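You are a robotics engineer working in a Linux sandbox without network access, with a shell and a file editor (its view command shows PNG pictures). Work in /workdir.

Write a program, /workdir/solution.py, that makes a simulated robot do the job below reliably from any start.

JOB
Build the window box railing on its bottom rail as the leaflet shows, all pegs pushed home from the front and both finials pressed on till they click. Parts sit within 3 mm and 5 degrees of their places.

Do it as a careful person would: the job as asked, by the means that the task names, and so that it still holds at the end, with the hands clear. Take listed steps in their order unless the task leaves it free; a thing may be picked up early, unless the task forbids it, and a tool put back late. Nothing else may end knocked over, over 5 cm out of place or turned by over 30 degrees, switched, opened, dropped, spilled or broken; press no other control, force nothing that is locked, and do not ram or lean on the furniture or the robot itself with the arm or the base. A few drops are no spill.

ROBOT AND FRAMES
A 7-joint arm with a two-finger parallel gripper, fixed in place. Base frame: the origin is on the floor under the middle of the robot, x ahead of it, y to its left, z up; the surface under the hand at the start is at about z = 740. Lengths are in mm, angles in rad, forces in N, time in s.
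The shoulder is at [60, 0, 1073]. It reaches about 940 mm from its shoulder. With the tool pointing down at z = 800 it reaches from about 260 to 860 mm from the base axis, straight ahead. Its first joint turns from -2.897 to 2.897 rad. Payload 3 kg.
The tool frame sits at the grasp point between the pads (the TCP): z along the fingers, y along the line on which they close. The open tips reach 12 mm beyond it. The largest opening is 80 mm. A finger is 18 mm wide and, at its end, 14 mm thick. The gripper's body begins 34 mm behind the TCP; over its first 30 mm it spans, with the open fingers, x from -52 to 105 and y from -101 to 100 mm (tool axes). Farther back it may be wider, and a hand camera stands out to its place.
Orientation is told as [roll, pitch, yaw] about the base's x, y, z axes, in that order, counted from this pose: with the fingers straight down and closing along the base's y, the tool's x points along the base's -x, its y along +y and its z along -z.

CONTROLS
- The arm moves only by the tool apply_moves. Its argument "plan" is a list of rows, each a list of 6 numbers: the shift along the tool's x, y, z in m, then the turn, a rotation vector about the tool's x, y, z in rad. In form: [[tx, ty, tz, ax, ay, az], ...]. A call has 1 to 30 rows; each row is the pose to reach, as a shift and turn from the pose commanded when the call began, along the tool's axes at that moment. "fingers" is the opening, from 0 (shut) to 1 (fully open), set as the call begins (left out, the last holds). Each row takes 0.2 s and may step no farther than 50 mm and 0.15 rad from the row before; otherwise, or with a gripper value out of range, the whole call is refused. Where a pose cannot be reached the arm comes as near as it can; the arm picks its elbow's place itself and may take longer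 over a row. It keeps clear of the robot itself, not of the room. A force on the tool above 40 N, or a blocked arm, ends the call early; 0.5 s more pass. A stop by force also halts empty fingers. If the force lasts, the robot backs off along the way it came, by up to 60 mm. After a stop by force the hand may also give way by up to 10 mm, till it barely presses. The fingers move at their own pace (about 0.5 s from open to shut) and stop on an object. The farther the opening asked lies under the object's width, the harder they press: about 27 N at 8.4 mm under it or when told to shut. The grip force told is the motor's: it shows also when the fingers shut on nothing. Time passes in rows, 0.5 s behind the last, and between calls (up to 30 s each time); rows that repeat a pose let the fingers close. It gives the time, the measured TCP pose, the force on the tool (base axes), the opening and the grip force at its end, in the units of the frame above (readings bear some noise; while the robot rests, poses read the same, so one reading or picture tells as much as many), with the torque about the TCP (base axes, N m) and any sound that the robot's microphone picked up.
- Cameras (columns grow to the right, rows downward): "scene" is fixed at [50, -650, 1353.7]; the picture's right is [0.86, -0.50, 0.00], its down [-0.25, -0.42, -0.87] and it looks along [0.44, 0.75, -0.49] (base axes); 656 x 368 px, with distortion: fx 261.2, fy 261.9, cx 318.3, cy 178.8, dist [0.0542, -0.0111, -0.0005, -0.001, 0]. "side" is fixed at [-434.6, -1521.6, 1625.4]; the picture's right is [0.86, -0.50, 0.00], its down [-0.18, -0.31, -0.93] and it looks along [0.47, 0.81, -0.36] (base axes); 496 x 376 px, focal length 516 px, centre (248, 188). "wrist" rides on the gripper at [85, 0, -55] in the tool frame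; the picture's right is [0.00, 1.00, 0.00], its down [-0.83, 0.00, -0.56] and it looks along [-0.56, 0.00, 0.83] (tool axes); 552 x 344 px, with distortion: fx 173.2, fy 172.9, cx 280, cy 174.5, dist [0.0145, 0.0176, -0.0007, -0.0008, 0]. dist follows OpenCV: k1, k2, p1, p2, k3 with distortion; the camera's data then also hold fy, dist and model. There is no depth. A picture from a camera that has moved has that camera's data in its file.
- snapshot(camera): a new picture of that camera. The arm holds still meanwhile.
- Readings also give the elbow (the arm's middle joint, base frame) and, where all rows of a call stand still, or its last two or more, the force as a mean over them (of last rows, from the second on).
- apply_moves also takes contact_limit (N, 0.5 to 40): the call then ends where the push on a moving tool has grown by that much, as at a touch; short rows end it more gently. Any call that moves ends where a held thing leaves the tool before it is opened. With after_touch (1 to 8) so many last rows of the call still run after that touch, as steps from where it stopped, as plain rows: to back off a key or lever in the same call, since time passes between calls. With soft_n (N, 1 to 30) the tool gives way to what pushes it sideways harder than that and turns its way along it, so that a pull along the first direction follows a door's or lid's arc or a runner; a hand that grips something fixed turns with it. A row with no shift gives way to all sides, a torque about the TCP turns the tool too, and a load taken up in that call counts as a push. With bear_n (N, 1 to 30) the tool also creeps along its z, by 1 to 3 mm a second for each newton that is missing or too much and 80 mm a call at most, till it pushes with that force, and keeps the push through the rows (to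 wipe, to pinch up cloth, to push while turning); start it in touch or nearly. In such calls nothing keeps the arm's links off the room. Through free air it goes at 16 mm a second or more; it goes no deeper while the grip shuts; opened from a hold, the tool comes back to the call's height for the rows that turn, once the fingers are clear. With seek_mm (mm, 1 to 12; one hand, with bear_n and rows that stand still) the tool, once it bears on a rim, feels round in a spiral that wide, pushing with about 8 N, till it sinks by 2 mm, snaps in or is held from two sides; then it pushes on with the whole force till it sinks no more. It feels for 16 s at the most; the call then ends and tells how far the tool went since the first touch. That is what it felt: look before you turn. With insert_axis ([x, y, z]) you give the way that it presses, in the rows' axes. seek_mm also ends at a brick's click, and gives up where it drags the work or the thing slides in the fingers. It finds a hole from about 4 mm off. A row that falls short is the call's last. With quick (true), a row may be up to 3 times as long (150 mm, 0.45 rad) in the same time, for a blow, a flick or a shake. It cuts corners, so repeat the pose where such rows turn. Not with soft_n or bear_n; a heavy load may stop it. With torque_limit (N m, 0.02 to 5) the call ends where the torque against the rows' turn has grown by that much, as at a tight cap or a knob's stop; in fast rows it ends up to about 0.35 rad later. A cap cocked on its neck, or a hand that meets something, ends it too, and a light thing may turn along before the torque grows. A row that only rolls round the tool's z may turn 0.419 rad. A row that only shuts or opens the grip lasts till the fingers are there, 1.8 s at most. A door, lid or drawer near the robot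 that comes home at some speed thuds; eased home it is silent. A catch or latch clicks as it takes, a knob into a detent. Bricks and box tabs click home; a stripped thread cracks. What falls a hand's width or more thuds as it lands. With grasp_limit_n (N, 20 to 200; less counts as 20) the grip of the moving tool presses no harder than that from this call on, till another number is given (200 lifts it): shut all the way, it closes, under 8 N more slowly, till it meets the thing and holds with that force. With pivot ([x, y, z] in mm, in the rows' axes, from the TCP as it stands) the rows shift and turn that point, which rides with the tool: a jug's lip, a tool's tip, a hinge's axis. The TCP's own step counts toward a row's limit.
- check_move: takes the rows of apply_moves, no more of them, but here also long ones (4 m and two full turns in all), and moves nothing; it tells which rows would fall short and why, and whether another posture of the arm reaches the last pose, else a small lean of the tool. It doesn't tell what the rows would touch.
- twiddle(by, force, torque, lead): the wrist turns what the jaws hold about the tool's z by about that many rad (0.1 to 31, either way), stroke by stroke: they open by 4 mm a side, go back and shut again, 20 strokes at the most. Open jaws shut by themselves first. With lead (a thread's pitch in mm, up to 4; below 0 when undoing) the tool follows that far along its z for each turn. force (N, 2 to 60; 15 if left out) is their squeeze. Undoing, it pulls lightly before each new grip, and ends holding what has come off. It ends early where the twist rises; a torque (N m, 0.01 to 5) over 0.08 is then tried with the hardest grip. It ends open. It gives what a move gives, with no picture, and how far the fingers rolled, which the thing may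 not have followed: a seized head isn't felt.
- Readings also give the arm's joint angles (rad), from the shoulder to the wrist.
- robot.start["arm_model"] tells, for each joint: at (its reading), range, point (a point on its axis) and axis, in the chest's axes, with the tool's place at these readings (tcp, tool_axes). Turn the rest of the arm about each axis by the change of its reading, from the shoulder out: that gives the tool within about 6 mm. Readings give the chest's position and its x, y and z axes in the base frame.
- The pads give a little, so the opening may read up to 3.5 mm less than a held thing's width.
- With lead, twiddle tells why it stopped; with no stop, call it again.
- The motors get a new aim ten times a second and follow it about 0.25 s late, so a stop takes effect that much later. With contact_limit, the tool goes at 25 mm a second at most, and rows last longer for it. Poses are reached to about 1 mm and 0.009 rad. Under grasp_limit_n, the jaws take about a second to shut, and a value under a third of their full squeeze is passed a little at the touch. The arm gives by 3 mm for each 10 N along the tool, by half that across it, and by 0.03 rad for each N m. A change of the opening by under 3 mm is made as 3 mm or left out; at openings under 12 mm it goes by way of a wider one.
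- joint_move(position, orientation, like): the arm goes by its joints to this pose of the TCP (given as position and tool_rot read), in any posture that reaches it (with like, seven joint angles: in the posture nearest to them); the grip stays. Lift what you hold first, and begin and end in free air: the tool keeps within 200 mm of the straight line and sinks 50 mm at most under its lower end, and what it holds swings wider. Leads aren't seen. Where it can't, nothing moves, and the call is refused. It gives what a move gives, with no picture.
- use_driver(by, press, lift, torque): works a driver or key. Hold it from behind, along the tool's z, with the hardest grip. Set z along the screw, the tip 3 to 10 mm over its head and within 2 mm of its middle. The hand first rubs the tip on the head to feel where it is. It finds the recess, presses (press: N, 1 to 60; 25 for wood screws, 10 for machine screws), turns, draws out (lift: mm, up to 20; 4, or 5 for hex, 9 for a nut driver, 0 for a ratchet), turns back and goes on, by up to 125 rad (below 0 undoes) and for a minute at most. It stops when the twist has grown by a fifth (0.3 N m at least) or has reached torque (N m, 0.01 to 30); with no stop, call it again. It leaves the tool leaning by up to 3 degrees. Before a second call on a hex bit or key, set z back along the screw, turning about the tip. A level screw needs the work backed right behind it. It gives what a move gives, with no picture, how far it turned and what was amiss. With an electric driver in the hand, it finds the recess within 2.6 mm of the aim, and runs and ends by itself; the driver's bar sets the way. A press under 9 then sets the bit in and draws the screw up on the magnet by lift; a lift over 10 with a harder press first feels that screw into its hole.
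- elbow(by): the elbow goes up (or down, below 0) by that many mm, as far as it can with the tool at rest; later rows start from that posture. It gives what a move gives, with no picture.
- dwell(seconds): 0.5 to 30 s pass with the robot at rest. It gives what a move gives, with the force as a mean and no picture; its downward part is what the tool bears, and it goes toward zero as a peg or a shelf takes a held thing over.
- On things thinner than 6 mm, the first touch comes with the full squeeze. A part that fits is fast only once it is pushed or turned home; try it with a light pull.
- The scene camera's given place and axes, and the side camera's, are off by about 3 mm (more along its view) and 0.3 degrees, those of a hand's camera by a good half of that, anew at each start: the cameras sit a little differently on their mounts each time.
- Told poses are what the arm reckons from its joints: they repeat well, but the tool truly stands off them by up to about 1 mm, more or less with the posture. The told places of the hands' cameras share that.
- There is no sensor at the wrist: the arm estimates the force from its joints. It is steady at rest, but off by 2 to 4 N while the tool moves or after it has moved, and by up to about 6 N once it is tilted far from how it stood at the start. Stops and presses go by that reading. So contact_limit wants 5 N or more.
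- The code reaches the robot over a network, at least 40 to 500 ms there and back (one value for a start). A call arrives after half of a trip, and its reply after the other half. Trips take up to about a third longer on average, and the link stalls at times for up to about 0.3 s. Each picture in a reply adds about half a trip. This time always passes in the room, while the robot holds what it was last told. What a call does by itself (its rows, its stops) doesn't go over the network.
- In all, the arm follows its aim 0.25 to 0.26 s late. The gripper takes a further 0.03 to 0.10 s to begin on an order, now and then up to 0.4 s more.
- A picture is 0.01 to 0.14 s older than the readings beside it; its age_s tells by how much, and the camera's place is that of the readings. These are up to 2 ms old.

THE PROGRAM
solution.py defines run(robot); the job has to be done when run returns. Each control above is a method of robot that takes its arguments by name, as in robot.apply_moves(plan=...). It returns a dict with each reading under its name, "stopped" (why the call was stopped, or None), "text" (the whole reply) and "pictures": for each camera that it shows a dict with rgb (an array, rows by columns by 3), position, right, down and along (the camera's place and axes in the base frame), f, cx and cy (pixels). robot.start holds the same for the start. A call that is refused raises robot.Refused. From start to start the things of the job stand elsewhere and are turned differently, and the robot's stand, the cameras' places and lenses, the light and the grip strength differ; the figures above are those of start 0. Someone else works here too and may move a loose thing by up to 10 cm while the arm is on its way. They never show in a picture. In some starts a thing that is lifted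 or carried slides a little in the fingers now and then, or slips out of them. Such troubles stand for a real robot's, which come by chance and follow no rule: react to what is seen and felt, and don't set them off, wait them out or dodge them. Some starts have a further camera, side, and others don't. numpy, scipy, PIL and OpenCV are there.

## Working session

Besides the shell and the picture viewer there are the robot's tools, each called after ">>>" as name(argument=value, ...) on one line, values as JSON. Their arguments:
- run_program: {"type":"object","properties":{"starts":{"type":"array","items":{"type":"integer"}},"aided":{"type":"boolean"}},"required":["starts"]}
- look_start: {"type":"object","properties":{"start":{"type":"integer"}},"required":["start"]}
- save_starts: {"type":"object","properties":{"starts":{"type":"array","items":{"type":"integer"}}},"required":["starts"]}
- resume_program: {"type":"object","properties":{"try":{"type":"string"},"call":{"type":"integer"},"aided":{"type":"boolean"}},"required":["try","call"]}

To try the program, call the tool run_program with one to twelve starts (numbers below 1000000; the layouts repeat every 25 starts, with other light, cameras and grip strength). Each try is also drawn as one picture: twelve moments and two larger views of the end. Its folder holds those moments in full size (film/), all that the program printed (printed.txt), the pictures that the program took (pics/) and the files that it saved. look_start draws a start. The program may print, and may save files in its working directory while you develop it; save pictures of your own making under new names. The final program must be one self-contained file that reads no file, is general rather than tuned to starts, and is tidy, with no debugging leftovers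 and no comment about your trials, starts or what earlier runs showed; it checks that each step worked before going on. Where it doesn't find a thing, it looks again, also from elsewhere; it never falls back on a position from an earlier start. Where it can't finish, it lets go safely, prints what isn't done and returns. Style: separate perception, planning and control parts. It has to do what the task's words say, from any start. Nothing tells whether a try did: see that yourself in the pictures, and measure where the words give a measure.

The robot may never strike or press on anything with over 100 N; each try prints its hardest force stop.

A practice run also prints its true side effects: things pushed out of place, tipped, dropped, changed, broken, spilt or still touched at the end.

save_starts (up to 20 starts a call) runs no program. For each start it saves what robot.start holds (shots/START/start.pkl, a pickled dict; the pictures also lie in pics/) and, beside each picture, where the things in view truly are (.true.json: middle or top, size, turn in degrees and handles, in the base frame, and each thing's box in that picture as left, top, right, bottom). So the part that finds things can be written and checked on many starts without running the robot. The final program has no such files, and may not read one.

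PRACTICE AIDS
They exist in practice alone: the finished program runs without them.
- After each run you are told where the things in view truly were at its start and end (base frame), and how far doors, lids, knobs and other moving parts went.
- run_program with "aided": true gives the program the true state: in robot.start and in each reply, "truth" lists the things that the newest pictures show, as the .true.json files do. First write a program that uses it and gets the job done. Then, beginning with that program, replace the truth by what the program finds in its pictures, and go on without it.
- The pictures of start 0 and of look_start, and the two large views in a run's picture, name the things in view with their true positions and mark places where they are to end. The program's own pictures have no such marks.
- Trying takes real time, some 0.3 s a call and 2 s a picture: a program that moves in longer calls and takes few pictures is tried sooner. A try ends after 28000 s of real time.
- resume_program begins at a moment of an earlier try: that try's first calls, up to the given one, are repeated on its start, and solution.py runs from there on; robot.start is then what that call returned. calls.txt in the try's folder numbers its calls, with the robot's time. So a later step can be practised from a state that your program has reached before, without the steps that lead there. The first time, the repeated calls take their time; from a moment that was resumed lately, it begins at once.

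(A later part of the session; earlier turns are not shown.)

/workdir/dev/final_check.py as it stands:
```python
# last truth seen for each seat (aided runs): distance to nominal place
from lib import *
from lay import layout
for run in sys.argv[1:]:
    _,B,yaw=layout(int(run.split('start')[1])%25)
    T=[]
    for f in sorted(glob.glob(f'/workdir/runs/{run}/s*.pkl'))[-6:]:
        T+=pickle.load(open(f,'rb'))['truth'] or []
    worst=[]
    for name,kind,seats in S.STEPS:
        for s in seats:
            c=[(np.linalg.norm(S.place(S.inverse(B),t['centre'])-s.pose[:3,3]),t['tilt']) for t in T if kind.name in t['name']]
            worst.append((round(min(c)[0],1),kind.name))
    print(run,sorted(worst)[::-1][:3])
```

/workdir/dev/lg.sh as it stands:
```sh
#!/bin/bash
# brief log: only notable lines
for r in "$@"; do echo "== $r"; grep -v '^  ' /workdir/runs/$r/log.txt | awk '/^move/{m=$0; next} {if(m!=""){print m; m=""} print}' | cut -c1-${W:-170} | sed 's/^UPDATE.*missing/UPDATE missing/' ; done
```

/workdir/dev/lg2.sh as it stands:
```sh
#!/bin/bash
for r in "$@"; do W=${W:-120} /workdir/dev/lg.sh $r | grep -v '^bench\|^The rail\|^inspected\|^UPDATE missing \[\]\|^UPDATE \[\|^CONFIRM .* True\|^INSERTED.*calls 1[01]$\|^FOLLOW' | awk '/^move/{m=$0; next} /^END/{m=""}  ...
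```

>>> run_program(starts=[121,123,124,125,126,128,129,130,133,135,142,106], aided=true)

```text
start 121: the program ran to its end; ended at 853 s after 544 calls; force stops 3, the hardest at 59 N; side effects: none; picture: runs/022_start121/film.png
truly, at the start (base frame, mm): heart board middle [21.0, 636.0, 824.0], turned -45.0 degrees; fir board middle [-28.0, 686.0, 824.0], turned -45.0 degrees; heart board middle [14.0, 728.0, 824.0], turned -45.0 degrees; fir board middle [64.0, 679.0, 824.0], turned -45.0 degrees; heart board middle [148.0, 764.0, 824.0], turned -45.0 degrees; fir board middle [106.0, 721.0, 824.0], turned -45.0 degrees; heart board middle [57.0, 771.0, 824.0], turned -45.0 degrees; railing post middle [672.0, 354.0, 757.0], turned 23.0 degrees; peg middle [494.0, 287.0, 760.0], turned -45.0 degrees; peg middle [519.0, 262.0, 760.0], turned -45.0 degrees; railing post middle [365.0, 177.0, 757.0], turned 34.0 degrees; peg middle [545.0, 237.0, 760.0], turned -45.0 degrees; peg middle [570.0, 211.0, 760.0], turned -45.0 degrees; top rail middle [230.0, 421.0, 767.0], turned -45.0 degrees; finial middle [408.0, 328.0, 764.0], turned -64.0 degrees; finial middle [486.0, 178.0, 764.0], turned -31.0 degrees
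truly, at the end (base frame, mm): heart board middle [448.0, 422.0, 858.0], turned -45.0 degrees; fir board middle [339.0, 530.0, 858.0], turned -45.0 degrees; heart board middle [376.0, 494.0, 858.0], turned -45.0 degrees; fir board middle [412.0, 458.0, 858.0], turned -45.0 degrees; heart board middle [231.0, 638.0, 858.0], turned -45.0 degrees; fir board middle [267.0, 602.0, 858.0], turned -45.0 degrees; heart board middle [303.0, 566.0, 858.0], turned -45.0 degrees; railing post middle [481.0, 389.0, 869.0], turned 135.0 degrees; peg middle [191.0, 665.0, 939.0], turned -45.0 degrees; peg middle [474.0, 383.0, 939.0], turned -45.0 degrees; railing post middle [198.0, 672.0, 869.0], turned 135.0 degrees; peg middle [474.0, 382.0, 784.0], turned -45.0 degrees; peg middle [191.0, 665.0, 784.0], turned -44.0 degrees; top rail middle [340.0, 530.0, 941.0], turned -45.0 degrees; finial middle [481.0, 389.0, 980.0], turned -63.0 degrees; finial middle [198.0, 672.0, 980.0], turned 25.0 degrees

start 123: the program ran to its end; ended at 806 s after 494 calls; force stops 0; side effects: none; picture: runs/022_start123/film.png
truly, at the start (base frame, mm): heart board middle [-14.0, 601.0, 824.0], turned -45.0 degrees; fir board middle [-64.0, 651.0, 824.0], turned -45.0 degrees; heart board middle [-21.0, 693.0, 824.0], turned -45.0 degrees; fir board middle [28.0, 643.0, 824.0], turned -45.0 degrees; heart board middle [113.0, 728.0, 824.0], turned -45.0 degrees; fir board middle [71.0, 686.0, 824.0], turned -45.0 degrees; heart board middle [21.0, 735.0, 824.0], turned -45.0 degrees; railing post middle [594.0, 355.0, 757.0], turned 65.0 degrees; peg middle [459.0, 252.0, 760.0], turned -45.0 degrees; peg middle [484.0, 227.0, 760.0], turned -45.0 degrees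; railing post middle [402.0, 89.0, 757.0], turned -102.0 degrees; peg middle [509.0, 201.0, 760.0], turned -45.0 degrees; peg middle [535.0, 176.0, 760.0], turned -45.0 degrees; top rail middle [194.0, 385.0, 767.0], turned -45.0 degrees; finial middle [402.0, 318.0, 764.0], turned -56.0 degrees; finial middle [430.0, 180.0, 764.0], turned -59.0 degrees
truly, at the end (base frame, mm): heart board middle [412.0, 386.0, 858.0], turned -45.0 degrees; fir board middle [304.0, 495.0, 858.0], turned -45.0 degrees; heart board middle [340.0, 459.0, 858.0], turned -45.0 degrees; fir board middle [377.0, 423.0, 858.0], turned -45.0 degrees; heart board middle [196.0, 603.0, 858.0], turned -45.0 degrees; fir board middle [232.0, 567.0, 858.0], turned -45.0 degrees; heart board middle [268.0, 531.0, 858.0], turned -45.0 degrees; railing post middle [163.0, 636.0, 869.0], turned 135.0 degrees; peg middle [156.0, 630.0, 784.0], turned -45.0 degrees; peg middle [156.0, 629.0, 939.0], turned -45.0 degrees; railing post middle [446.0, 354.0, 869.0], turned 135.0 degrees; peg middle [440.0, 347.0, 939.0], turned -45.0 degrees; peg middle [438.0, 347.0, 784.0], turned -45.0 degrees; top rail middle [304.0, 495.0, 941.0], turned -45.0 degrees; finial middle [163.0, 636.0, 980.0], turned 9.0 degrees; finial middle [446.0, 354.0, 980.0], turned -45.0 degrees

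start 124: the program ran to its end; ended at 779 s after 479 calls; force stops 2, the hardest at 43 N; side effects: none; picture: runs/022_start124/film.png
truly, at the start (base frame, mm): heart board middle [21.0, 707.0, 824.0], turned -45.0 degrees; fir board middle [-29.0, 757.0, 824.0], turned -45.0 degrees; heart board middle [14.0, 799.0, 824.0], turned -45.0 degrees; fir board middle [63.0, 750.0, 824.0], turned -45.0 degrees; heart board middle [148.0, 834.0, 824.0], turned -45.0 degrees; fir board middle [106.0, 792.0, 824.0], turned -45.0 degrees; heart board middle [56.0, 841.0, 824.0], turned -45.0 degrees; railing post middle [591.0, 488.0, 757.0], turned 132.0 degrees; peg middle [494.0, 358.0, 760.0], turned -45.0 degrees; peg middle [519.0, 333.0, 760.0], turned -45.0 degrees; railing post middle [316.0, 269.0, 757.0], turned 34.0 degrees; peg middle [545.0, 307.0, 760.0], turned -45.0 degrees; peg middle [570.0, 282.0, 760.0], turned -45.0 degrees; top rail middle [230.0, 492.0, 767.0], turned -45.0 degrees; finial middle [457.0, 277.0, 764.0], turned -23.0 degrees; finial middle [501.0, 230.0, 764.0], turned -74.0 degrees
truly, at the end (base frame, mm): heart board middle [448.0, 493.0, 858.0], turned -45.0 degrees; fir board middle [339.0, 601.0, 858.0], turned -45.0 degrees; heart board middle [375.0, 565.0, 858.0], turned -45.0 degrees; fir board middle [411.0, 529.0, 858.0], turned -45.0 degrees; heart board middle [231.0, 709.0, 858.0], turned -45.0 degrees; fir board middle [267.0, 673.0, 858.0], turned -45.0 degrees; heart board middle [303.0, 637.0, 858.0], turned 135.0 degrees; railing post middle [481.0, 460.0, 869.0], turned 135.0 degrees; peg middle [191.0, 736.0, 784.0], turned -44.0 degrees; peg middle [474.0, 453.0, 784.0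], turned -43.0 degrees; railing post middle [198.0, 742.0, 869.0], turned 135.0 degrees; peg middle [191.0, 736.0, 939.0], turned -45.0 degrees; peg middle [474.0, 454.0, 939.0], turned -45.0 degrees; top rail middle [340.0, 601.0, 941.0], turned -45.0 degrees; finial middle [198.0, 742.0, 980.0], turned 30.0 degrees; finial middle [481.0, 460.0, 980.0], turned -54.0 degrees

start 125: the program ran to its end; ended at 781 s after 495 calls; force stops 2, the hardest at 40 N; side effects: none; picture: runs/022_start125/film.png
truly, at the start (base frame, mm): heart board middle [415.0, 485.0, 824.0], turned -90.0 degrees; fir board middle [415.0, 555.0, 824.0], turned -90.0 degrees; heart board middle [475.0, 555.0, 824.0], turned -90.0 degrees; fir board middle [475.0, 485.0, 824.0], turned -90.0 degrees; heart board middle [595.0, 485.0, 824.0], turned -90.0 degrees; fir board middle [535.0, 485.0, 824.0], turned -90.0 degrees; heart board middle [535.0, 555.0, 824.0], turned -90.0 degrees; railing post middle [762.0, -237.0, 757.0], turned 93.0 degrees; peg middle [503.0, -96.0, 760.0], turned -88.0 degrees; peg middle [502.0, -132.0, 760.0], turned -90.0 degrees; railing post middle [441.0, -73.0, 760.0], turned 107.0 degrees; peg middle [502.0, -168.0, 760.0], turned -90.0 degrees; peg middle [502.0, -204.0, 760.0], turned -90.0 degrees; top rail middle [430.0, 181.0, 767.0], turned -90.0 degrees; finial middle [411.0, -126.0, 764.0], turned -80.0 degrees; finial middle [410.0, -185.0, 764.0], turned -90.0 degrees
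truly, at the end (base frame, mm): heart board middle [565.0, 32.0, 858.0], turned -90.0 degrees; fir board middle [565.0, 185.0, 858.0], turned -90.0 degrees; heart board middle [565.0, 134.0, 858.0], turned -90.0 degrees; fir board middle [565.0, 83.0, 858.0], turned -90.0 degrees; heart board middle [565.0, 338.0, 858.0], turned -90.0 degrees; fir board middle [565.0, 287.0, 858.0], turned -90.0 degrees; heart board middle [565.0, 236.0, 858.0], turned -90.0 degrees; railing post middle [565.0, 385.0, 869.0], turned 90.0 degrees; peg middle [556.0, -15.0, 939.0], turned -90.0 degrees; peg middle [556.0, 385.0, 939.0], turned -90.0 degrees; railing post middle [565.0, -15.0, 869.0], turned -90.0 degrees; peg middle [555.0, -16.0, 784.0], turned -90.0 degrees; peg middle [555.0, 385.0, 784.0], turned -90.0 degrees; top rail middle [565.0, 185.0, 941.0], turned -90.0 degrees; finial middle [565.0, -15.0, 980.0], turned -67.0 degrees; finial middle [565.0, 385.0, 980.0], turned -24.0 degrees

start 126: the program ran to its end; ended at 725 s after 461 calls; force stops 1, the hardest at 43 N; side effects: none; picture: runs/022_start126/film.png
truly, at the start (base frame, mm): heart board middle [-14.0, 672.0, 824.0], turned -45.0 degrees; fir board middle [-64.0, 721.0, 824.0], turned -45.0 degrees; heart board middle [-21.0, 764.0, 824.0], turned -45.0 degrees; fir board middle [28.0, 714.0, 824.0], turned -45.0 degrees; heart board middle [113.0, 799.0, 824.0], turned -45.0 degrees; fir board middle [71.0, 757.0, 824.0], turned -45.0 degrees; heart board middle [21.0, 806.0, 824.0], turned -45.0 degrees; railing post middle [290.0, 418.0, 792.0], turned -135.0 degrees; peg middle [459.0, 323.0, 760.0], turned -45.0 degrees; peg middle [484.0, 297.0, 760.0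], turned -45.0 degrees; railing post middle [653.0, 465.0, 757.0], turned 53.0 degrees; peg middle [509.0, 272.0, 760.0], turned -45.0 degrees; peg middle [535.0, 246.0, 760.0], turned -45.0 degrees; top rail middle [194.0, 456.0, 767.0], turned -45.0 degrees; finial middle [310.0, 242.0, 764.0], turned -74.0 degrees; finial middle [421.0, 178.0, 764.0], turned -77.0 degrees
truly, at the end (base frame, mm): heart board middle [412.0, 458.0, 858.0], turned -45.0 degrees; fir board middle [304.0, 565.0, 858.0], turned -45.0 degrees; heart board middle [340.0, 529.0, 858.0], turned -45.0 degrees; fir board middle [376.0, 493.0, 858.0], turned -45.0 degrees; heart board middle [196.0, 674.0, 858.0], turned -45.0 degrees; fir board middle [232.0, 638.0, 858.0], turned -45.0 degrees; heart board middle [268.0, 601.0, 858.0], turned -45.0 degrees; railing post middle [163.0, 707.0, 869.0], turned 135.0 degrees; peg middle [156.0, 700.0, 784.0], turned -44.0 degrees; peg middle [157.0, 700.0, 939.0], turned -45.0 degrees; railing post middle [446.0, 424.0, 869.0], turned 135.0 degrees; peg middle [440.0, 417.0, 939.0], turned -45.0 degrees; peg middle [438.0, 417.0, 784.0], turned -46.0 degrees; top rail middle [305.0, 566.0, 941.0], turned -45.0 degrees; finial middle [446.0, 424.0, 980.0], turned -58.0 degrees; finial middle [163.0, 707.0, 980.0], turned -45.0 degrees

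start 128: the program ran to its end; ended at 880 s after 526 calls; force stops 3, the hardest at 44 N; side effects: none; picture: runs/022_start128/film.png
truly, at the start (base frame, mm): heart board middle [21.0, 636.0, 824.0], turned -45.0 degrees; fir board middle [-29.0, 686.0, 824.0], turned -45.0 degrees; heart board middle [14.0, 728.0, 824.0], turned -45.0 degrees; fir board middle [63.0, 679.0, 824.0], turned -45.0 degrees; heart board middle [148.0, 764.0, 824.0], turned -45.0 degrees; fir board middle [106.0, 721.0, 824.0], turned -45.0 degrees; heart board middle [56.0, 771.0, 824.0], turned -45.0 degrees; railing post middle [378.0, 400.0, 840.0], turned 132.0 degrees; peg middle [494.0, 288.0, 760.0], turned -45.0 degrees; peg middle [519.0, 262.0, 760.0], turned -45.0 degrees; railing post middle [664.0, 506.0, 757.0], turned -105.0 degrees; peg middle [545.0, 237.0, 760.0], turned -45.0 degrees; peg middle [570.0, 211.0, 760.0], turned -45.0 degrees; top rail middle [230.0, 421.0, 767.0], turned -45.0 degrees; finial middle [425.0, 358.0, 764.0], turned -59.0 degrees; finial middle [431.0, 219.0, 764.0], turned -64.0 degrees
truly, at the end (base frame, mm): heart board middle [448.0, 422.0, 858.0], turned -45.0 degrees; fir board middle [339.0, 530.0, 858.0], turned -45.0 degrees; heart board middle [376.0, 494.0, 858.0], turned -45.0 degrees; fir board middle [412.0, 458.0, 858.0], turned -45.0 degrees; heart board middle [231.0, 639.0, 858.0], turned -45.0 degrees; fir board middle [267.0, 602.0, 858.0], turned -45.0 degrees; heart board middle [303.0, 566.0, 858.0], turned -45.0 degrees; railing post middle [198.0, 672.0, 869.0], turned 135.0 degrees; peg middle [191.0, 665.0, 784.0], turned -45.0 degrees; peg middle [191.0, 665.0, 939.0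], turned -45.0 degrees; railing post middle [481.0, 389.0, 869.0], turned 135.0 degrees; peg middle [474.0, 383.0, 939.0], turned -45.0 degrees; peg middle [474.0, 382.0, 784.0], turned -44.0 degrees; top rail middle [339.0, 531.0, 941.0], turned -45.0 degrees; finial middle [481.0, 389.0, 980.0], turned -1.0 degrees; finial middle [198.0, 672.0, 980.0], turned -24.0 degrees

start 129: the program ran to its end; ended at 748 s after 479 calls; force stops 2, the hardest at 42 N; side effects: none; picture: runs/022_start129/film.png
truly, at the start (base frame, mm): heart board middle [415.0, 485.0, 824.0], turned -90.0 degrees; fir board middle [415.0, 555.0, 824.0], turned -90.0 degrees; heart board middle [475.0, 555.0, 824.0], turned -90.0 degrees; fir board middle [475.0, 485.0, 824.0], turned -90.0 degrees; heart board middle [595.0, 485.0, 824.0], turned -90.0 degrees; fir board middle [535.0, 485.0, 824.0], turned -90.0 degrees; heart board middle [535.0, 555.0, 824.0], turned -90.0 degrees; railing post middle [699.0, -178.0, 757.0], turned 133.0 degrees; peg middle [502.0, -95.0, 760.0], turned -90.0 degrees; peg middle [502.0, -132.0, 760.0], turned -90.0 degrees; railing post middle [614.0, -68.0, 757.0], turned -85.0 degrees; peg middle [502.0, -168.0, 760.0], turned -90.0 degrees; peg middle [502.0, -204.0, 760.0], turned -90.0 degrees; top rail middle [422.0, 211.0, 767.0], turned -92.0 degrees; finial middle [327.0, -19.0, 764.0], turned -64.0 degrees; finial middle [362.0, -208.0, 764.0], turned -69.0 degrees
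truly, at the end (base frame, mm): heart board middle [565.0, 32.0, 858.0], turned -90.0 degrees; fir board middle [565.0, 185.0, 858.0], turned -90.0 degrees; heart board middle [565.0, 134.0, 858.0], turned -90.0 degrees; fir board middle [565.0, 83.0, 858.0], turned -90.0 degrees; heart board middle [565.0, 338.0, 858.0], turned -90.0 degrees; fir board middle [565.0, 287.0, 858.0], turned -90.0 degrees; heart board middle [565.0, 236.0, 858.0], turned -90.0 degrees; railing post middle [565.0, 385.0, 869.0], turned 90.0 degrees; peg middle [555.0, 385.0, 784.0], turned -88.0 degrees; peg middle [555.0, -15.0, 784.0], turned -90.0 degrees; railing post middle [565.0, -15.0, 869.0], turned 90.0 degrees; peg middle [555.0, 385.0, 939.0], turned -90.0 degrees; peg middle [556.0, -15.0, 939.0], turned -90.0 degrees; top rail middle [565.0, 185.0, 941.0], turned -90.0 degrees; finial middle [565.0, -15.0, 980.0], turned -33.0 degrees; finial middle [565.0, 385.0, 980.0], turned -8.0 degrees

start 130: the program ran to its end; ended at 857 s after 503 calls; force stops 1, the hardest at 42 N; side effects: none; picture: runs/022_start130/film.png
truly, at the start (base frame, mm): heart board middle [-14.0, 672.0, 824.0], turned -45.0 degrees; fir board middle [-64.0, 721.0, 824.0], turned -45.0 degrees; heart board middle [-21.0, 764.0, 824.0], turned -45.0 degrees; fir board middle [28.0, 714.0, 824.0], turned -45.0 degrees; heart board middle [113.0, 799.0, 824.0], turned -45.0 degrees; fir board middle [71.0, 757.0, 824.0], turned -45.0 degrees; heart board middle [21.0, 806.0, 824.0], turned -45.0 degrees; railing post middle [291.0, 445.0, 757.0], turned 61.0 degrees; peg middle [459.0, 323.0, 760.0], turned -45.0 degrees; peg middle [484.0, 297.0, 760.0], turned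 -45.0 degrees; railing post middle [689.0, 448.0, 757.0], turned -154.0 degrees; peg middle [509.0, 272.0, 760.0], turned -45.0 degrees; peg middle [535.0, 246.0, 760.0], turned -45.0 degrees; top rail middle [203.0, 433.0, 767.0], turned 138.0 degrees; finial middle [407.0, 240.0, 764.0], turned -69.0 degrees; finial middle [405.0, 127.0, 764.0], turned -26.0 degrees
truly, at the end (base frame, mm): heart board middle [412.0, 457.0, 858.0], turned -45.0 degrees; fir board middle [304.0, 566.0, 858.0], turned -45.0 degrees; heart board middle [340.0, 529.0, 858.0], turned -45.0 degrees; fir board middle [376.0, 493.0, 858.0], turned -45.0 degrees; heart board middle [196.0, 674.0, 858.0], turned -45.0 degrees; fir board middle [232.0, 637.0, 858.0], turned -45.0 degrees; heart board middle [268.0, 602.0, 858.0], turned -45.0 degrees; railing post middle [446.0, 424.0, 869.0], turned 135.0 degrees; peg middle [156.0, 700.0, 785.0], turned -44.0 degrees; peg middle [156.0, 700.0, 939.0], turned -44.0 degrees; railing post middle [163.0, 707.0, 869.0], turned 135.0 degrees; peg middle [439.0, 418.0, 939.0], turned -45.0 degrees; peg middle [439.0, 417.0, 784.0], turned -45.0 degrees; top rail middle [305.0, 566.0, 941.0], turned 135.0 degrees; finial middle [163.0, 707.0, 980.0], turned -21.0 degrees; finial middle [446.0, 424.0, 980.0], turned -5.0 degrees

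start 133: the program ran to its end; ended at 875 s after 496 calls; force stops 2, the hardest at 44 N; side effects: none; picture: runs/022_start133/film.png
truly, at the start (base frame, mm): heart board middle [415.0, 535.0, 824.0], turned -90.0 degrees; fir board middle [415.0, 605.0, 824.0], turned -90.0 degrees; heart board middle [475.0, 605.0, 824.0], turned -90.0 degrees; fir board middle [475.0, 535.0, 824.0], turned -90.0 degrees; heart board middle [595.0, 535.0, 824.0], turned -90.0 degrees; fir board middle [535.0, 535.0, 824.0], turned -90.0 degrees; heart board middle [535.0, 605.0, 824.0], turned -90.0 degrees; railing post middle [476.0, 85.0, 757.0], turned -82.0 degrees; peg middle [502.0, -46.0, 760.0], turned -90.0 degrees; peg middle [502.0, -82.0, 760.0], turned -90.0 degrees; railing post middle [683.0, -48.0, 757.0], turned 26.0 degrees; peg middle [502.0, -118.0, 760.0], turned -90.0 degrees; peg middle [482.0, -190.0, 747.0], turned 76.0 degrees; top rail middle [409.0, 235.0, 767.0], turned -90.0 degrees; finial middle [518.0, 26.0, 764.0], turned -79.0 degrees; finial middle [325.0, -135.0, 764.0], turned -126.0 degrees
truly, at the end (base frame, mm): heart board middle [565.0, 82.0, 858.0], turned -90.0 degrees; fir board middle [565.0, 235.0, 858.0], turned -90.0 degrees; heart board middle [565.0, 184.0, 858.0], turned -90.0 degrees; fir board middle [565.0, 133.0, 858.0], turned -90.0 degrees; heart board middle [565.0, 388.0, 858.0], turned -90.0 degrees; fir board middle [565.0, 337.0, 858.0], turned -90.0 degrees; heart board middle [565.0, 286.0, 858.0], turned -90.0 degrees; railing post middle [565.0, 35.0, 869.0], turned 90.0 degrees; peg middle [555.0, 35.0, 784.0], turned -90.0 degrees; peg middle [556.0, 434.0, 939.0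], turned -90.0 degrees; railing post middle [565.0, 435.0, 869.0], turned 90.0 degrees; peg middle [555.0, 435.0, 785.0], turned -89.0 degrees; peg middle [556.0, 34.0, 939.0], turned 90.0 degrees; top rail middle [565.0, 235.0, 941.0], turned -90.0 degrees; finial middle [565.0, 435.0, 980.0], turned 9.0 degrees; finial middle [565.0, 35.0, 980.0], turned -106.0 degrees

start 135: the program ran to its end; ended at 826 s after 501 calls; force stops 2, the hardest at 42 N; side effects: none; picture: runs/022_start135/film.png
truly, at the start (base frame, mm): heart board middle [365.0, 485.0, 824.0], turned -90.0 degrees; fir board middle [365.0, 555.0, 824.0], turned -90.0 degrees; heart board middle [425.0, 555.0, 824.0], turned -90.0 degrees; fir board middle [425.0, 485.0, 824.0], turned -90.0 degrees; heart board middle [545.0, 485.0, 824.0], turned -90.0 degrees; fir board middle [485.0, 485.0, 824.0], turned -90.0 degrees; heart board middle [485.0, 555.0, 824.0], turned -90.0 degrees; railing post middle [470.0, -3.0, 840.0], turned -15.0 degrees; peg middle [452.0, -96.0, 760.0], turned -90.0 degrees; peg middle [452.0, -132.0, 760.0], turned -90.0 degrees; railing post middle [564.0, 145.0, 840.0], turned 50.0 degrees; peg middle [452.0, -168.0, 760.0], turned -90.0 degrees; peg middle [452.0, -204.0, 760.0], turned -90.0 degrees; top rail middle [347.0, 195.0, 767.0], turned 81.0 degrees; finial middle [339.0, -77.0, 764.0], turned -74.0 degrees; finial middle [276.0, -195.0, 764.0], turned -56.0 degrees
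truly, at the end (base frame, mm): heart board middle [515.0, 32.0, 858.0], turned -90.0 degrees; fir board middle [515.0, 185.0, 858.0], turned -90.0 degrees; heart board middle [515.0, 134.0, 858.0], turned -90.0 degrees; fir board middle [515.0, 83.0, 858.0], turned -90.0 degrees; heart board middle [515.0, 338.0, 858.0], turned 90.0 degrees; fir board middle [515.0, 287.0, 858.0], turned -90.0 degrees; heart board middle [515.0, 236.0, 858.0], turned -90.0 degrees; railing post middle [515.0, -15.0, 869.0], turned -90.0 degrees; peg middle [506.0, -15.0, 939.0], turned -90.0 degrees; peg middle [506.0, 385.0, 939.0], turned -90.0 degrees; railing post middle [515.0, 385.0, 869.0], turned 90.0 degrees; peg middle [505.0, -14.0, 784.0], turned -90.0 degrees; peg middle [505.0, 384.0, 784.0], turned -90.0 degrees; top rail middle [516.0, 185.0, 941.0], turned -90.0 degrees; finial middle [515.0, 385.0, 980.0], turned -56.0 degrees; finial middle [515.0, -15.0, 980.0], turned 26.0 degrees

start 142: the program ran to its end; ended at 901 s after 505 calls; force stops 2, the hardest at 40 N; side effects: none; picture: runs/022_start142/film.png
truly, at the start (base frame, mm): heart board middle [601.0, 85.0, 824.0], turned -135.0 degrees; fir board middle [651.0, 134.0, 824.0], turned -135.0 degrees; heart board middle [693.0, 92.0, 824.0], turned -135.0 degrees; fir board middle [643.0, 42.0, 824.0], turned -135.0 degrees; heart board middle [728.0, -42.0, 824.0], turned -135.0 degrees; fir board middle [686.0, 0.0, 824.0], turned -135.0 degrees; heart board middle [735.0, 49.0, 824.0], turned -135.0 degrees; railing post middle [392.0, -539.0, 757.0], turned -174.0 degrees; peg middle [252.0, -388.0, 760.0], turned -135.0 degrees; peg middle [227.0, -413.0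, 760.0], turned -135.0 degrees; railing post middle [462.0, -326.0, 841.0], turned -10.0 degrees; peg middle [201.0, -439.0, 760.0], turned -135.0 degrees; peg middle [176.0, -464.0, 760.0], turned -135.0 degrees; top rail middle [385.0, -124.0, 767.0], turned -135.0 degrees; finial middle [171.0, -327.0, 764.0], turned -144.0 degrees; finial middle [106.0, -308.0, 764.0], turned -152.0 degrees
truly, at the end (base frame, mm): heart board middle [531.0, -198.0, 858.0], turned -135.0 degrees; fir board middle [495.0, -234.0, 858.0], turned -135.0 degrees; heart board middle [459.0, -270.0, 858.0], turned -135.0 degrees; fir board middle [422.0, -306.0, 858.0], turned -135.0 degrees; heart board middle [603.0, -125.0, 858.0], turned -135.0 degrees; fir board middle [567.0, -161.0, 858.0], turned -135.0 degrees; heart board middle [387.0, -342.0, 858.0], turned -135.0 degrees; railing post middle [354.0, -375.0, 870.0], turned 45.0 degrees; peg middle [348.0, -368.0, 939.0], turned -135.0 degrees; peg middle [630.0, -85.0, 939.0], turned -135.0 degrees; railing post middle [637.0, -92.0, 870.0], turned 45.0 degrees; peg middle [347.0, -368.0, 784.0], turned -135.0 degrees; peg middle [629.0, -85.0, 784.0], turned -134.0 degrees; top rail middle [495.0, -233.0, 941.0], turned -135.0 degrees; finial middle [637.0, -92.0, 980.0], turned -99.0 degrees; finial middle [354.0, -375.0, 980.0], turned -118.0 degrees

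start 106: the program ran to its end; ended at 778 s after 517 calls; force stops 2, the hardest at 43 N; side effects: none; picture: runs/022_start106/film.png
truly, at the start (base frame, mm): heart board middle [415.0, 485.0, 824.0], turned -90.0 degrees; fir board middle [415.0, 555.0, 824.0], turned -90.0 degrees; heart board middle [475.0, 555.0, 824.0], turned -90.0 degrees; fir board middle [475.0, 485.0, 824.0], turned -90.0 degrees; heart board middle [595.0, 485.0, 824.0], turned -90.0 degrees; fir board middle [535.0, 485.0, 824.0], turned -90.0 degrees; heart board middle [535.0, 555.0, 824.0], turned -90.0 degrees; railing post middle [491.0, 141.0, 757.0], turned 172.0 degrees; peg middle [502.0, -96.0, 760.0], turned -90.0 degrees; peg middle [502.0, -132.0, 760.0], turned -90.0 degrees; railing post middle [332.0, -175.0, 757.0], turned -138.0 degrees; peg middle [502.0, -168.0, 760.0], turned -90.0 degrees; peg middle [502.0, -204.0, 760.0], turned -90.0 degrees; top rail middle [410.0, 185.0, 767.0], turned -90.0 degrees; finial middle [337.0, -60.0, 764.0], turned -55.0 degrees; finial middle [420.0, -92.0, 764.0], turned -95.0 degrees
truly, at the end (base frame, mm): heart board middle [565.0, 32.0, 858.0], turned -90.0 degrees; fir board middle [565.0, 185.0, 858.0], turned -90.0 degrees; heart board middle [565.0, 134.0, 858.0], turned -90.0 degrees; fir board middle [565.0, 83.0, 858.0], turned -90.0 degrees; heart board middle [565.0, 338.0, 858.0], turned -90.0 degrees; fir board middle [565.0, 287.0, 858.0], turned -90.0 degrees; heart board middle [565.0, 236.0, 858.0], turned -90.0 degrees; railing post middle [565.0, -15.0, 869.0], turned 90.0 degrees; peg middle [555.0, -15.0, 784.0], turned -90.0 degrees; peg middle [556.0, 386.0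, 939.0], turned -90.0 degrees; railing post middle [565.0, 385.0, 869.0], turned 90.0 degrees; peg middle [556.0, -15.0, 939.0], turned -90.0 degrees; peg middle [555.0, 385.0, 784.0], turned -89.0 degrees; top rail middle [566.0, 185.0, 941.0], turned -90.0 degrees; finial middle [565.0, -15.0, 980.0], turned -21.0 degrees; finial middle [565.0, 385.0, 980.0], turned -58.0 degrees
```

```bash
cd /workdir; R=$(ls runs | grep ^022_); dev/lg2.sh $R; cd dev; OMP_NUM_THREADS=1 python final_check.py $R 021_start120
```

```text
== 022_start106
move Transfer post [-233, -360, 17] [0, 200, 130] 3.42 t 34.9
INSERTED 1.55 calls 12
move Transfer post [-74, -44, 17] [0, -200, 130] 3.75 t 117.9
INSERTED 1.31 calls 43
END 1028 cpu 135 t 778.0
== 022_start121
move Transfer post [110, -360, 17] [0, -200, 130] 1.63 t 97.6
SETBACK the arm was stopped: stopped in row 9: the force on the tool passed its limit at 40 N (the readings are from aft
move Transfer post [110, -360, 17] [0, -200, 130] 1.67 t 155.1
SETBACK the arm was stopped: stopped in row 8: the force on the tool passed its limit at 59 N (the readings are from aft
END 1113 cpu 173 t 853.3
== 022_start123
move Transfer fir board [-30, 300, 84] [0, 102, 118] 0.49 t 518.1
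INSERTED 2.53 calls 29
END 1080 cpu 137 t 805.6
== 022_start124
move Transfer heart board [-150, 300, 84] [0, -153, 118] 0.41 t 313.1
CONFIRM heart board False [0. 0. 0. 0. 0. 0.] 0.56 0.41 624
END 1033 cpu 133 t 778.3
== 022_start125
move Transfer heart board [-90, 370, 84] [0, -51, 118] 0.43 t 344.7
GRIP SHIFT [-0.  -0.5 14.2 -0.   0.2 -0.2] 0.95 0.75 2173
END 1047 cpu 140 t 781.0
== 022_start126
END 992 cpu 129 t 724.8
== 022_start128
move Transfer finial [-156, -285, 24] [0, 200, 240] 0.31 t 714.6
CONFIRM finial False [0. 0. 0. 0. 0. 0.] -2.20 0.02 1889
SETBACK the finial is not where it was # 417
END 1115 cpu 149 t 879.5
== 022_start129
END 1006 cpu 131 t 747.7
== 022_start130
move Transfer fir board [-150, 370, 84] [0, 0, 118] 0.41 t 530.5
CONFIRM fir board False [0. 0. 0. 0. 0. 0.] 0.24 0.51 844
END 1063 cpu 133 t 856.7
== 022_start133
move Transfer heart board [30, 299, 83] [0, 153, 118] 1.05 t 468.5
CONFIRM heart board False [0. 0. 0. 0. 0. 0.] 0.57 0.35 972
END 1097 cpu 130 t 874.1
== 022_start135
move Transfer fir board [-150, 370, 84] [0, 0, 118] 0.42 t 427.8
CONFIRM fir board False [0. 0. 0. 0. 0. 0.] -0.22 0.73 859
move Transfer top rail [-168, 10, 27] [0, 0, 200] 0.39 t 504.9
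SETBACK the part has slipped out # 309
END 1050 cpu 144 t 826.0
== 022_start142
move Transfer post [143, -289, 17] [-243, 37, 17] 5.81 t 105.7
SETBACK a move was refused: it found no way there; nothing moved # 70
SETBACK a move was refused: it found no way there; nothing moved # 71
move Transfer fir board [-30, 300, 84] [0, 102, 118] 0.51 t 570.5
INSERTED 1.65 calls 27
END 1124 cpu 139 t 900.7
022_start106 [(np.float64(1.5), 'peg'), (np.float64(1.4), 'top rail'), (np.float64(1.1), 'peg')]
022_start121 [(np.float64(1.3), 'peg'), (np.float64(1.2), 'top rail'), (np.float64(1.0), 'peg')]
022_start123 [(np.float64(1.7), 'peg'), (np.float64(1.3), 'peg'), (np.float64(1.2), 'peg')]
022_start124 [(np.float64(1.5), 'peg'), (np.float64(1.4), 'top rail'), (np.float64(1.0), 'peg')]
022_start125 [(np.float64(1.5), 'peg'), (np.float64(1.1), 'peg'), (np.float64(1.1), 'peg')]
022_start126 [(np.float64(2.0), 'peg'), (np.float64(1.8), 'peg'), (np.float64(1.6), 'top rail')]
022_start128 [(np.float64(1.3), 'top rail'), (np.float64(1.3), 'peg'), (np.float64(1.0), 'peg')]
022_start129 [(np.float64(1.1), 'peg'), (np.float64(1.1), 'peg'), (np.float64(1.1), 'peg')]
022_start130 [(np.float64(1.6), 'top rail'), (np.float64(1.3), 'peg'), (np.float64(1.2), 'peg')]
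022_start133 [(np.float64(1.5), 'peg'), (np.float64(1.1), 'peg'), (np.float64(1.1), 'peg')]
022_start135 [(np.float64(1.5), 'peg'), (np.float64(1.5), 'peg'), (np.float64(1.4), 'top rail')]
022_start142 [(np.float64(1.6), 'peg'), (np.float64(1.2), 'peg'), (np.float64(1.1), 'top rail')]
021_start120 [(np.float64(1.2), 'peg'), (np.float64(1.2), 'peg'), (np.float64(1.2), 'peg')]
```

```bash
cd /workdir && grep -n -i "above 40\|force on the tool\|backed\|blocked" runs/022_start121/log.txt | cut -c1-220; echo; grep -h -i "above 40\|force on the tool\|backed\|blocked" runs/022_start1{24,25,26,28,29,30,33,35,42,06}/log.txt | cut -c1-150
```

```text
67:  # 58 apply 115.3 {'plan': 9} [  65.5 -471.8   47.7] F [ 0. -0.  2.] w 33.0  stopped in row 9: the force on the tool passed its limit at 40 N (the readings are from after the stop); the c {'stops so far': '1, the har
68:SETBACK the arm was stopped: stopped in row 9: the force on the tool passed its limit at 40 N (the readings are from after the stop); the commanded pose is no # 58
110:  # 98 apply 177.5 {'plan': 9} [  68.6 -473.4  109.4] F [ 1. -0.  2.] w 32.5  stopped in row 8: the force on the tool passed its limit at 59 N (the readings are from after the stop); the c {'stops so far': '2, the ha
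111:SETBACK the arm was stopped: stopped in row 8: the force on the tool passed its limit at 59 N (the readings are from after the stop); the commanded pose is no # 98
282:  # 244 apply 419.5 {'plan': 9, 'contact_limit': 38} [ -52.4 -212.4   47.2] F [-15.  -3.   2.] w 0.0  stopped in row 9: the force on the tool passed its limit at 42 N (the readings are from after the stop); the c {'s

  # 132 apply 252.4 {'plan': 9, 'contact_limit': 38} [-56.  196.2  48.8] F [-19.   0.   5.] w 0.0  stopped in row 9: the force on the tool passed its 
  # 166 apply 309.1 {'plan': 9, 'contact_limit': 38} [ -54.6 -189.6   50.3] F [-18.   1.   5.] w 0.0  stopped in row 8: the force on the tool passed i
  # 136 apply 244.6 {'plan': 9, 'contact_limit': 38} [-55.1 197.1  48.3] F [-15.  -3.   2.] w 0.0  stopped in row 9: the force on the tool passed its 
  # 170 apply 306.1 {'plan': 10, 'contact_limit': 38} [ -56.6 -197.9   49.8] F [-9.  2. -4.] w 0.0  stopped in row 10: the force on the tool passed it
  # 148 apply 269.0 {'plan': 9, 'contact_limit': 30} [ -48.6 -217.5   47.5] F [-6. -5.  4.] w 0.0  stopped in row 9: the force on the tool passed its 
  # 89 apply 171.8 {'plan': 16, 'contact_limit': 15} [  -0.6 -199.6  243.5] F [1. 1. 1.] w 0.0  stopped in row 7: the force on the tool passed its lim
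  # 124 apply 235.4 {'plan': 9, 'contact_limit': 38} [-55.2 197.2  49.4] F [-15.  -4.   4.] w 0.0  stopped in row 9: the force on the tool passed its 
  # 178 apply 335.1 {'plan': 9, 'contact_limit': 38} [ -53.9 -190.2   50. ] F [-14.   4.   5.] w 0.0  stopped in row 9: the force on the tool passed i
  # 141 apply 256.1 {'plan': 9, 'contact_limit': 38} [-56.  196.5  48.6] F [-14.  -3.   4.] w 0.0  stopped in row 9: the force on the tool passed its 
  # 174 apply 310.0 {'plan': 9, 'contact_limit': 38} [ -53.5 -189.2   49.5] F [-15.   0.   1.] w 0.0  stopped in row 9: the force on the tool passed i
  # 177 apply 343.1 {'plan': 8, 'contact_limit': 38} [ -52.1 -210.    50.5] F [-16.  -4.   4.] w 0.0  stopped in row 8: the force on the tool passed i
  # 88 apply 177.4 {'plan': 9, 'contact_limit': 8.0} [ -85.9 -176.6   29.7] F [-2.  2.  0.] w 47.0  stopped in row 9: the force on the tool passed its
  # 180 apply 352.1 {'plan': 9, 'contact_limit': 38} [ -53.6 -190.1   49.7] F [-16.  -1.   3.] w 0.0  stopped in row 9: the force on the tool passed i
  # 101 apply 186.7 {'plan': 9, 'contact_limit': 38} [-55.6 196.6  49.2] F [-16.  -3.   5.] w 0.0  stopped in row 9: the force on the tool passed its 
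  # 136 apply 255.2 {'plan': 9, 'contact_limit': 38} [ -53.7 -212.    45.8] F [-15.  -2.   0.] w 0.0  stopped in row 9: the force on the tool passed i
  # 134 apply 267.1 {'plan': 9, 'contact_limit': 38} [-55.3 197.2  52. ] F [-14.   0.   2.] w 0.0  stopped in row 9: the force on the tool passed its 
  # 380 apply 694.6 {'plan': 1, 'fingers': 0.0} [ -83.6 -318.1   26.9] F [ 1.  4. -0.] w 15.0  stopped in row 1: the force on the tool passed its limi
  # 171 apply 270.2 {'plan': 10, 'contact_limit': 38} [-56.5 194.4  48.4] F [-14.  -2.   3.] w 0.0  stopped in row 10: the force on the tool passed it
  # 209 apply 336.9 {'plan': 10, 'contact_limit': 30} [ -55.6 -188.9   51.2] F [-11.   1.   1.] w 0.0  stopped in row 10: the force on the tool passed
```

```bash
cd /workdir && sed -n 50,125p runs/022_start121/log.txt | cut -c1-175; cat dev/seg.sh; ls runs/022_start121 | head -30; ls runs/022_start121/film
```

```text
  # 45 joint 84.8 {} [-103.    80.   291.5] F [-1.  0. -2.] w 22.1 0.03  
  # 46 joint 86.2 {} [ -2.9 200.1 262.7] F [-0. -1. -1.] w 22.1 0.02  
  # 47 apply 86.9 {'plan': 1, 'contact_limit': 12.0} [ -2.8 200.  262.4] F [-0. -1. -1.] w 22.1   
  # 48 snap
  grip [ 0. -0.  0.  0.  0. -0.] 0.81 0.51 14757
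  # 49 apply 90.2 {'plan': 1} [ -2.8 200.  262.5] F [-0. -1. -1.] w 22.1   
  # 50 apply 94.7 {'plan': 20, 'contact_limit': 8.0} [ -2.3 199.8 208. ] F [-1. -2.  6.] w 22.1   
  inserted 0.4 calls 2
  # 51 apply 96.1 {'plan': 1, 'fingers': 0.46} [ -2.3 199.7 207.9] F [-1. -0. -0.] w 36.9   
  # 52 apply 97.6 {'plan': 5} [-35.2 200.4 242.8] F [-1.  0. -1.] w 36.9   
  # 53 snap
  confirm post True [-1.8  0.8 -0.7  0.  -1.4 -0.2] 0.95 0.84 7054
move Transfer post [110, -360, 17] [0, -200, 130] 1.63 t 97.6
  # 54 apply 106.6 {'plan': 1, 'fingers': 0.41} [-34.9 200.1 242.8] F [-1.  0. -0.] w 33.0   
  # 55 joint 108.6 {} [-58.1  55.4 278.4] F [ 1.  2. -1.] w 33.0 0.04  
  # 56 joint 111.2 {} [  54.6 -279.5  242.5] F [ 2. -1.  0.] w 33.0 0.0  
  # 57 joint 112.7 {} [  64.  -472.8  227.6] F [ 1. -2. -0.] w 33.0 0.01  
  # 58 apply 115.3 {'plan': 9} [  65.5 -471.8   47.7] F [ 0. -0.  2.] w 33.0  stopped in row 9: the force on the tool passed its limit at 40 N (the readings are from after the
SETBACK the arm was stopped: stopped in row 9: the force on the tool passed its limit at 40 N (the readings are from after the stop); the commanded pose is no # 58
  # 59 apply 118.3 {'plan': 7} [  64.2 -470.2  230.6] F [ 2. -2. -0.] w 33.0   {'stops so far': '1, the hardest at 40 N'}
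  # 60 joint 120.2 {} [  15.8 -238.3  249.7] F [1. 1. 0.] w 33.0 0.04  {'stops so far': '1, the hardest at 40 N'}
  # 61 joint 122.2 {} [-102.2  310.4  306.9] F [ 1. -1.  1.] w 33.0 0.03  {'stops so far': '1, the hardest at 40 N'}
  # 62 apply 123.0 {'plan': 1} [-100.9  309.5  306.6] F [ 1. -1.  0.] w 33.0   {'stops so far': '1, the hardest at 40 N'}
  # 63 apply 124.1 {'plan': 1, 'fingers': 1.0} [-100.9  309.5  306.6] F [ 1. -1.  0.] w 79.8   {'stops so far': '1, the hardest at 40 N'}
  # 64 snap
  # 65 joint 126.5 {} [-117.1  169.   286.5] F [ 1. -0.  0.] w 79.8 0.05  {'stops so far': '1, the hardest at 40 N'}
  # 66 joint 128.2 {} [-112.1   12.   294.3] F [ 2.  0. -1.] w 79.8 0.09  {'stops so far': '1, the hardest at 40 N'}
  # 67 apply 128.9 {'plan': 1} [-111.8   12.   294.4] F [ 2.  0. -1.] w 79.8   {'stops so far': '1, the hardest at 40 N'}
  # 68 snap
  # 69 joint 131.2 {} [ -77.9 -328.7  280.3] F [1. 0. 1.] w 79.8 0.14  {'stops so far': '1, the hardest at 40 N'}
  # 70 apply 132.0 {'plan': 1} [ -77.9 -328.7  280.3] F [1. 0. 1.] w 79.8   {'stops so far': '1, the hardest at 40 N'}
  # 71 snap
  # 72 apply 134.0 {'plan': 5} [  20.9 -358.7  341.5] F [ 1. -1. -0.] w 79.8   {'stops so far': '1, the hardest at 40 N'}
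  # 73 joint 135.9 {} [ 133.7 -372.6  292.6] F [1. 0. 1.] w 79.8 0.03  {'stops so far': '1, the hardest at 40 N'}
  # 74 apply 136.6 {'plan': 1} [ 133.5 -372.5  292.4] F [1. 0. 1.] w 79.8   {'stops so far': '1, the hardest at 40 N'}
  # 75 snap
  # 76 joint 138.7 {} [  83.5 -337.   300.8] F [ 2. -0.  0.] w 79.8 0.01  {'stops so far': '1, the hardest at 40 N'}
  # 77 joint 139.9 {} [  44.6 -320.   277. ] F [ 1.  0. -0.] w 79.8 0.01  {'stops so far': '1, the hardest at 40 N'}
  # 78 apply 140.6 {'plan': 1} [  44.6 -320.2  276.8] F [ 1.  0. -0.] w 79.8   {'stops so far': '1, the hardest at 40 N'}
  # 79 snap
  # 80 joint 142.5 {} [-113.2 -299.7  258.7] F [ 3. -0.  1.] w 79.8 0.03  {'stops so far': '1, the hardest at 40 N'}
  # 81 apply 143.2 {'plan': 1} [-112.8 -299.9  258.7] F [ 3. -0.  1.] w 79.8   {'stops so far': '1, the hardest at 40 N'}
  # 82 snap
  # 83 joint 145.3 {} [  33.6 -275.8  264.5] F [1. 1. 0.] w 79.8 0.01  {'stops so far': '1, the hardest at 40 N'}
  # 84 joint 146.6 {} [  87.3 -280.9  294.2] F [ 3. -0.  1.] w 79.8 0.0  {'stops so far': '1, the hardest at 40 N'}
  # 85 apply 147.4 {'plan': 1} [  87.4 -280.8  294.3] F [ 3. -0.  1.] w 79.8   {'stops so far': '1, the hardest at 40 N'}
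  # 86 snap
  # 87 joint 149.8 {} [ -59.6 -107.3  322.1] F [ 0.  0. -0.] w 79.8 0.09  {'stops so far': '1, the hardest at 40 N'}
  # 88 apply 151.1 {'plan': 4} [-120.9 -115.8  285.5] F [ 1. -0. -0.] w 79.8   {'stops so far': '1, the hardest at 40 N'}
  # 89 snap
  # 90 joint 153.0 {} [-100.8  -69.9  264.1] F [ 2. -0.  1.] w 79.8 0.04  {'stops so far': '1, the hardest at 40 N'}
  # 91 joint 154.3 {} [-76.9   0.1 269.3] F [ 2. -3.  1.] w 79.8 0.03  {'stops so far': '1, the hardest at 40 N'}
  # 92 apply 155.1 {'plan': 1} [-77.    0.1 269. ] F [ 2. -2.  0.] w 79.8   {'stops so far': '1, the hardest at 40 N'}
  # 93 snap
UPDATE [('hear', [30, 300, 83]), ('fir ', [-30, 300, 83]), ('fir ', [-90, 300, 84]), ('hear', [-150, 300, 84]), ('hear', [-90, 371, 84]), ('fir ', [-150, 370, 84]), ('hear', [
move Transfer post [110, -360, 17] [0, -200, 130] 1.67 t 155.1
  # 94 apply 169.0 {'plan': 1, 'fingers': 0.41} [-77.1  -0.  269. ] F [ 2. -3.  0.] w 32.5   {'stops so far': '1, the hardest at 40 N'}
  # 95 joint 171.8 {} [  -8.6 -170.9  273.5] F [ 2. -1.  2.] w 32.5 0.01  {'stops so far': '1, the hardest at 40 N'}
  # 96 joint 173.6 {} [  73.7 -331.9  305.2] F [-0.  0. -0.] w 32.5 0.01  {'stops so far': '1, the hardest at 40 N'}
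  # 97 joint 175.4 {} [  64.  -472.4  228.7] F [ 1. -1. -0.] w 32.5 0.01  {'stops so far': '1, the hardest at 40 N'}
  # 98 apply 177.5 {'plan': 9} [  68.6 -473.4  109.4] F [ 1. -0.  2.] w 32.5  stopped in row 8: the force on the tool passed its limit at 59 N (the readings are from after the
SETBACK the arm was stopped: stopped in row 8: the force on the tool passed its limit at 59 N (the readings are from after the stop); the commanded pose is no # 98
  # 99 apply 179.5 {'plan': 5} [  67.4 -473.7  231.4] F [ 1. -0. -1.] w 32.5   {'stops so far': '2, the hardest at 59 N'}
  # 100 joint 182.1 {} [  -4.5 -193.2  285.2] F [ 2. -2.  1.] w 32.5 0.01  {'stops so far': '2, the hardest at 59 N'}
  # 101 joint 183.7 {} [-54.7  31.2 303.7] F [ 4. -2. -0.] w 32.5 0.04  {'stops so far': '2, the hardest at 59 N'}
  # 102 joint 185.5 {} [-99.2 170.8 269.7] F [ 2. -1.  0.] w 32.5 0.04  {'stops so far': '2, the hardest at 59 N'}
  # 103 joint 187.2 {} [-100.8  309.   306.8] F [ 2. -2.  2.] w 32.5 0.05  {'stops so far': '2, the hardest at 59 N'}
  # 104 apply 188.7 {'plan': 1} [-101.2  310.1  306.7] F [ 1. -1.  1.] w 32.5   {'stops so far': '2, the hardest at 59 N'}
  # 105 apply 190.0 {'plan': 1, 'fingers': 1.0} [-101.1  310.   306.7] F [ 1. -1.  1.] w 80.1   {'stops so far': '2, the hardest at 59 N'}
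  # 106 snap
  # 107 joint 192.5 {} [-115.7  116.5  285.5] F [ 1. -0.  1.] w 80.1 0.06  {'stops so far': '2, the hardest at 59 N'}
  # 108 joint 194.1 {} [-111.8   11.3  295. ] F [-0. -0. -0.] w 80.1 0.06  {'stops so far': '2, the hardest at 59 N'}
  # 109 apply 194.8 {'plan': 1} [-112.    11.7  294.8] F [-0. -0. -0.] w 80.1   {'stops so far': '2, the hardest at 59 N'}
  # 110 snap
  # 111 joint 197.8 {} [ -78.  -327.3  280.7] F [ 1. -2.  0.] w 80.1 0.2  {'stops so far': '2, the hardest at 59 N'}
  # 112 apply 199.3 {'plan': 1} [ -78.5 -328.4  280.9] F [ 1. -0. -0.] w 80.1   {'stops so far': '2, the hardest at 59 N'}
#!/bin/bash
# seg.sh RUN FROM TO : log lines between two call numbers
awk -v a=$2 -v b=$3 '/^  # [0-9]+ /{n=$2} n>=a && n<=b' /workdir/runs/$1/log.txt | sed "s/{'stops so far.*//; s/'plan': //; s/'contact_limit'/cl/; s/'fingers'/f/; s/  */ /g" | cut -c1-${W:-120}
calls.txt
film
film.png
lay.pkl
log.txt
pics
printed.txt
s0004.jpg
s0004.pkl
s0008.jpg
s0008.pkl
s0011.jpg
s0011.pkl
s0015.jpg
s0015.pkl
s0019.jpg
s0019.pkl
s0022.jpg
s0022.pkl
s0026.jpg
s0026.pkl
s0029.jpg
s0029.pkl
s0033.jpg
s0033.pkl
s0038.jpg
s0038.pkl
s0043.jpg
s0043.pkl
s0048.jpg
00_0s.png
01_25s.png
02_74s.png
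03_120s.png
04_151s.png
05_201s.png
06_267s.png
07_331s.png
08_410s.png
09_573s.png
10_706s.png
11_853s.png
```

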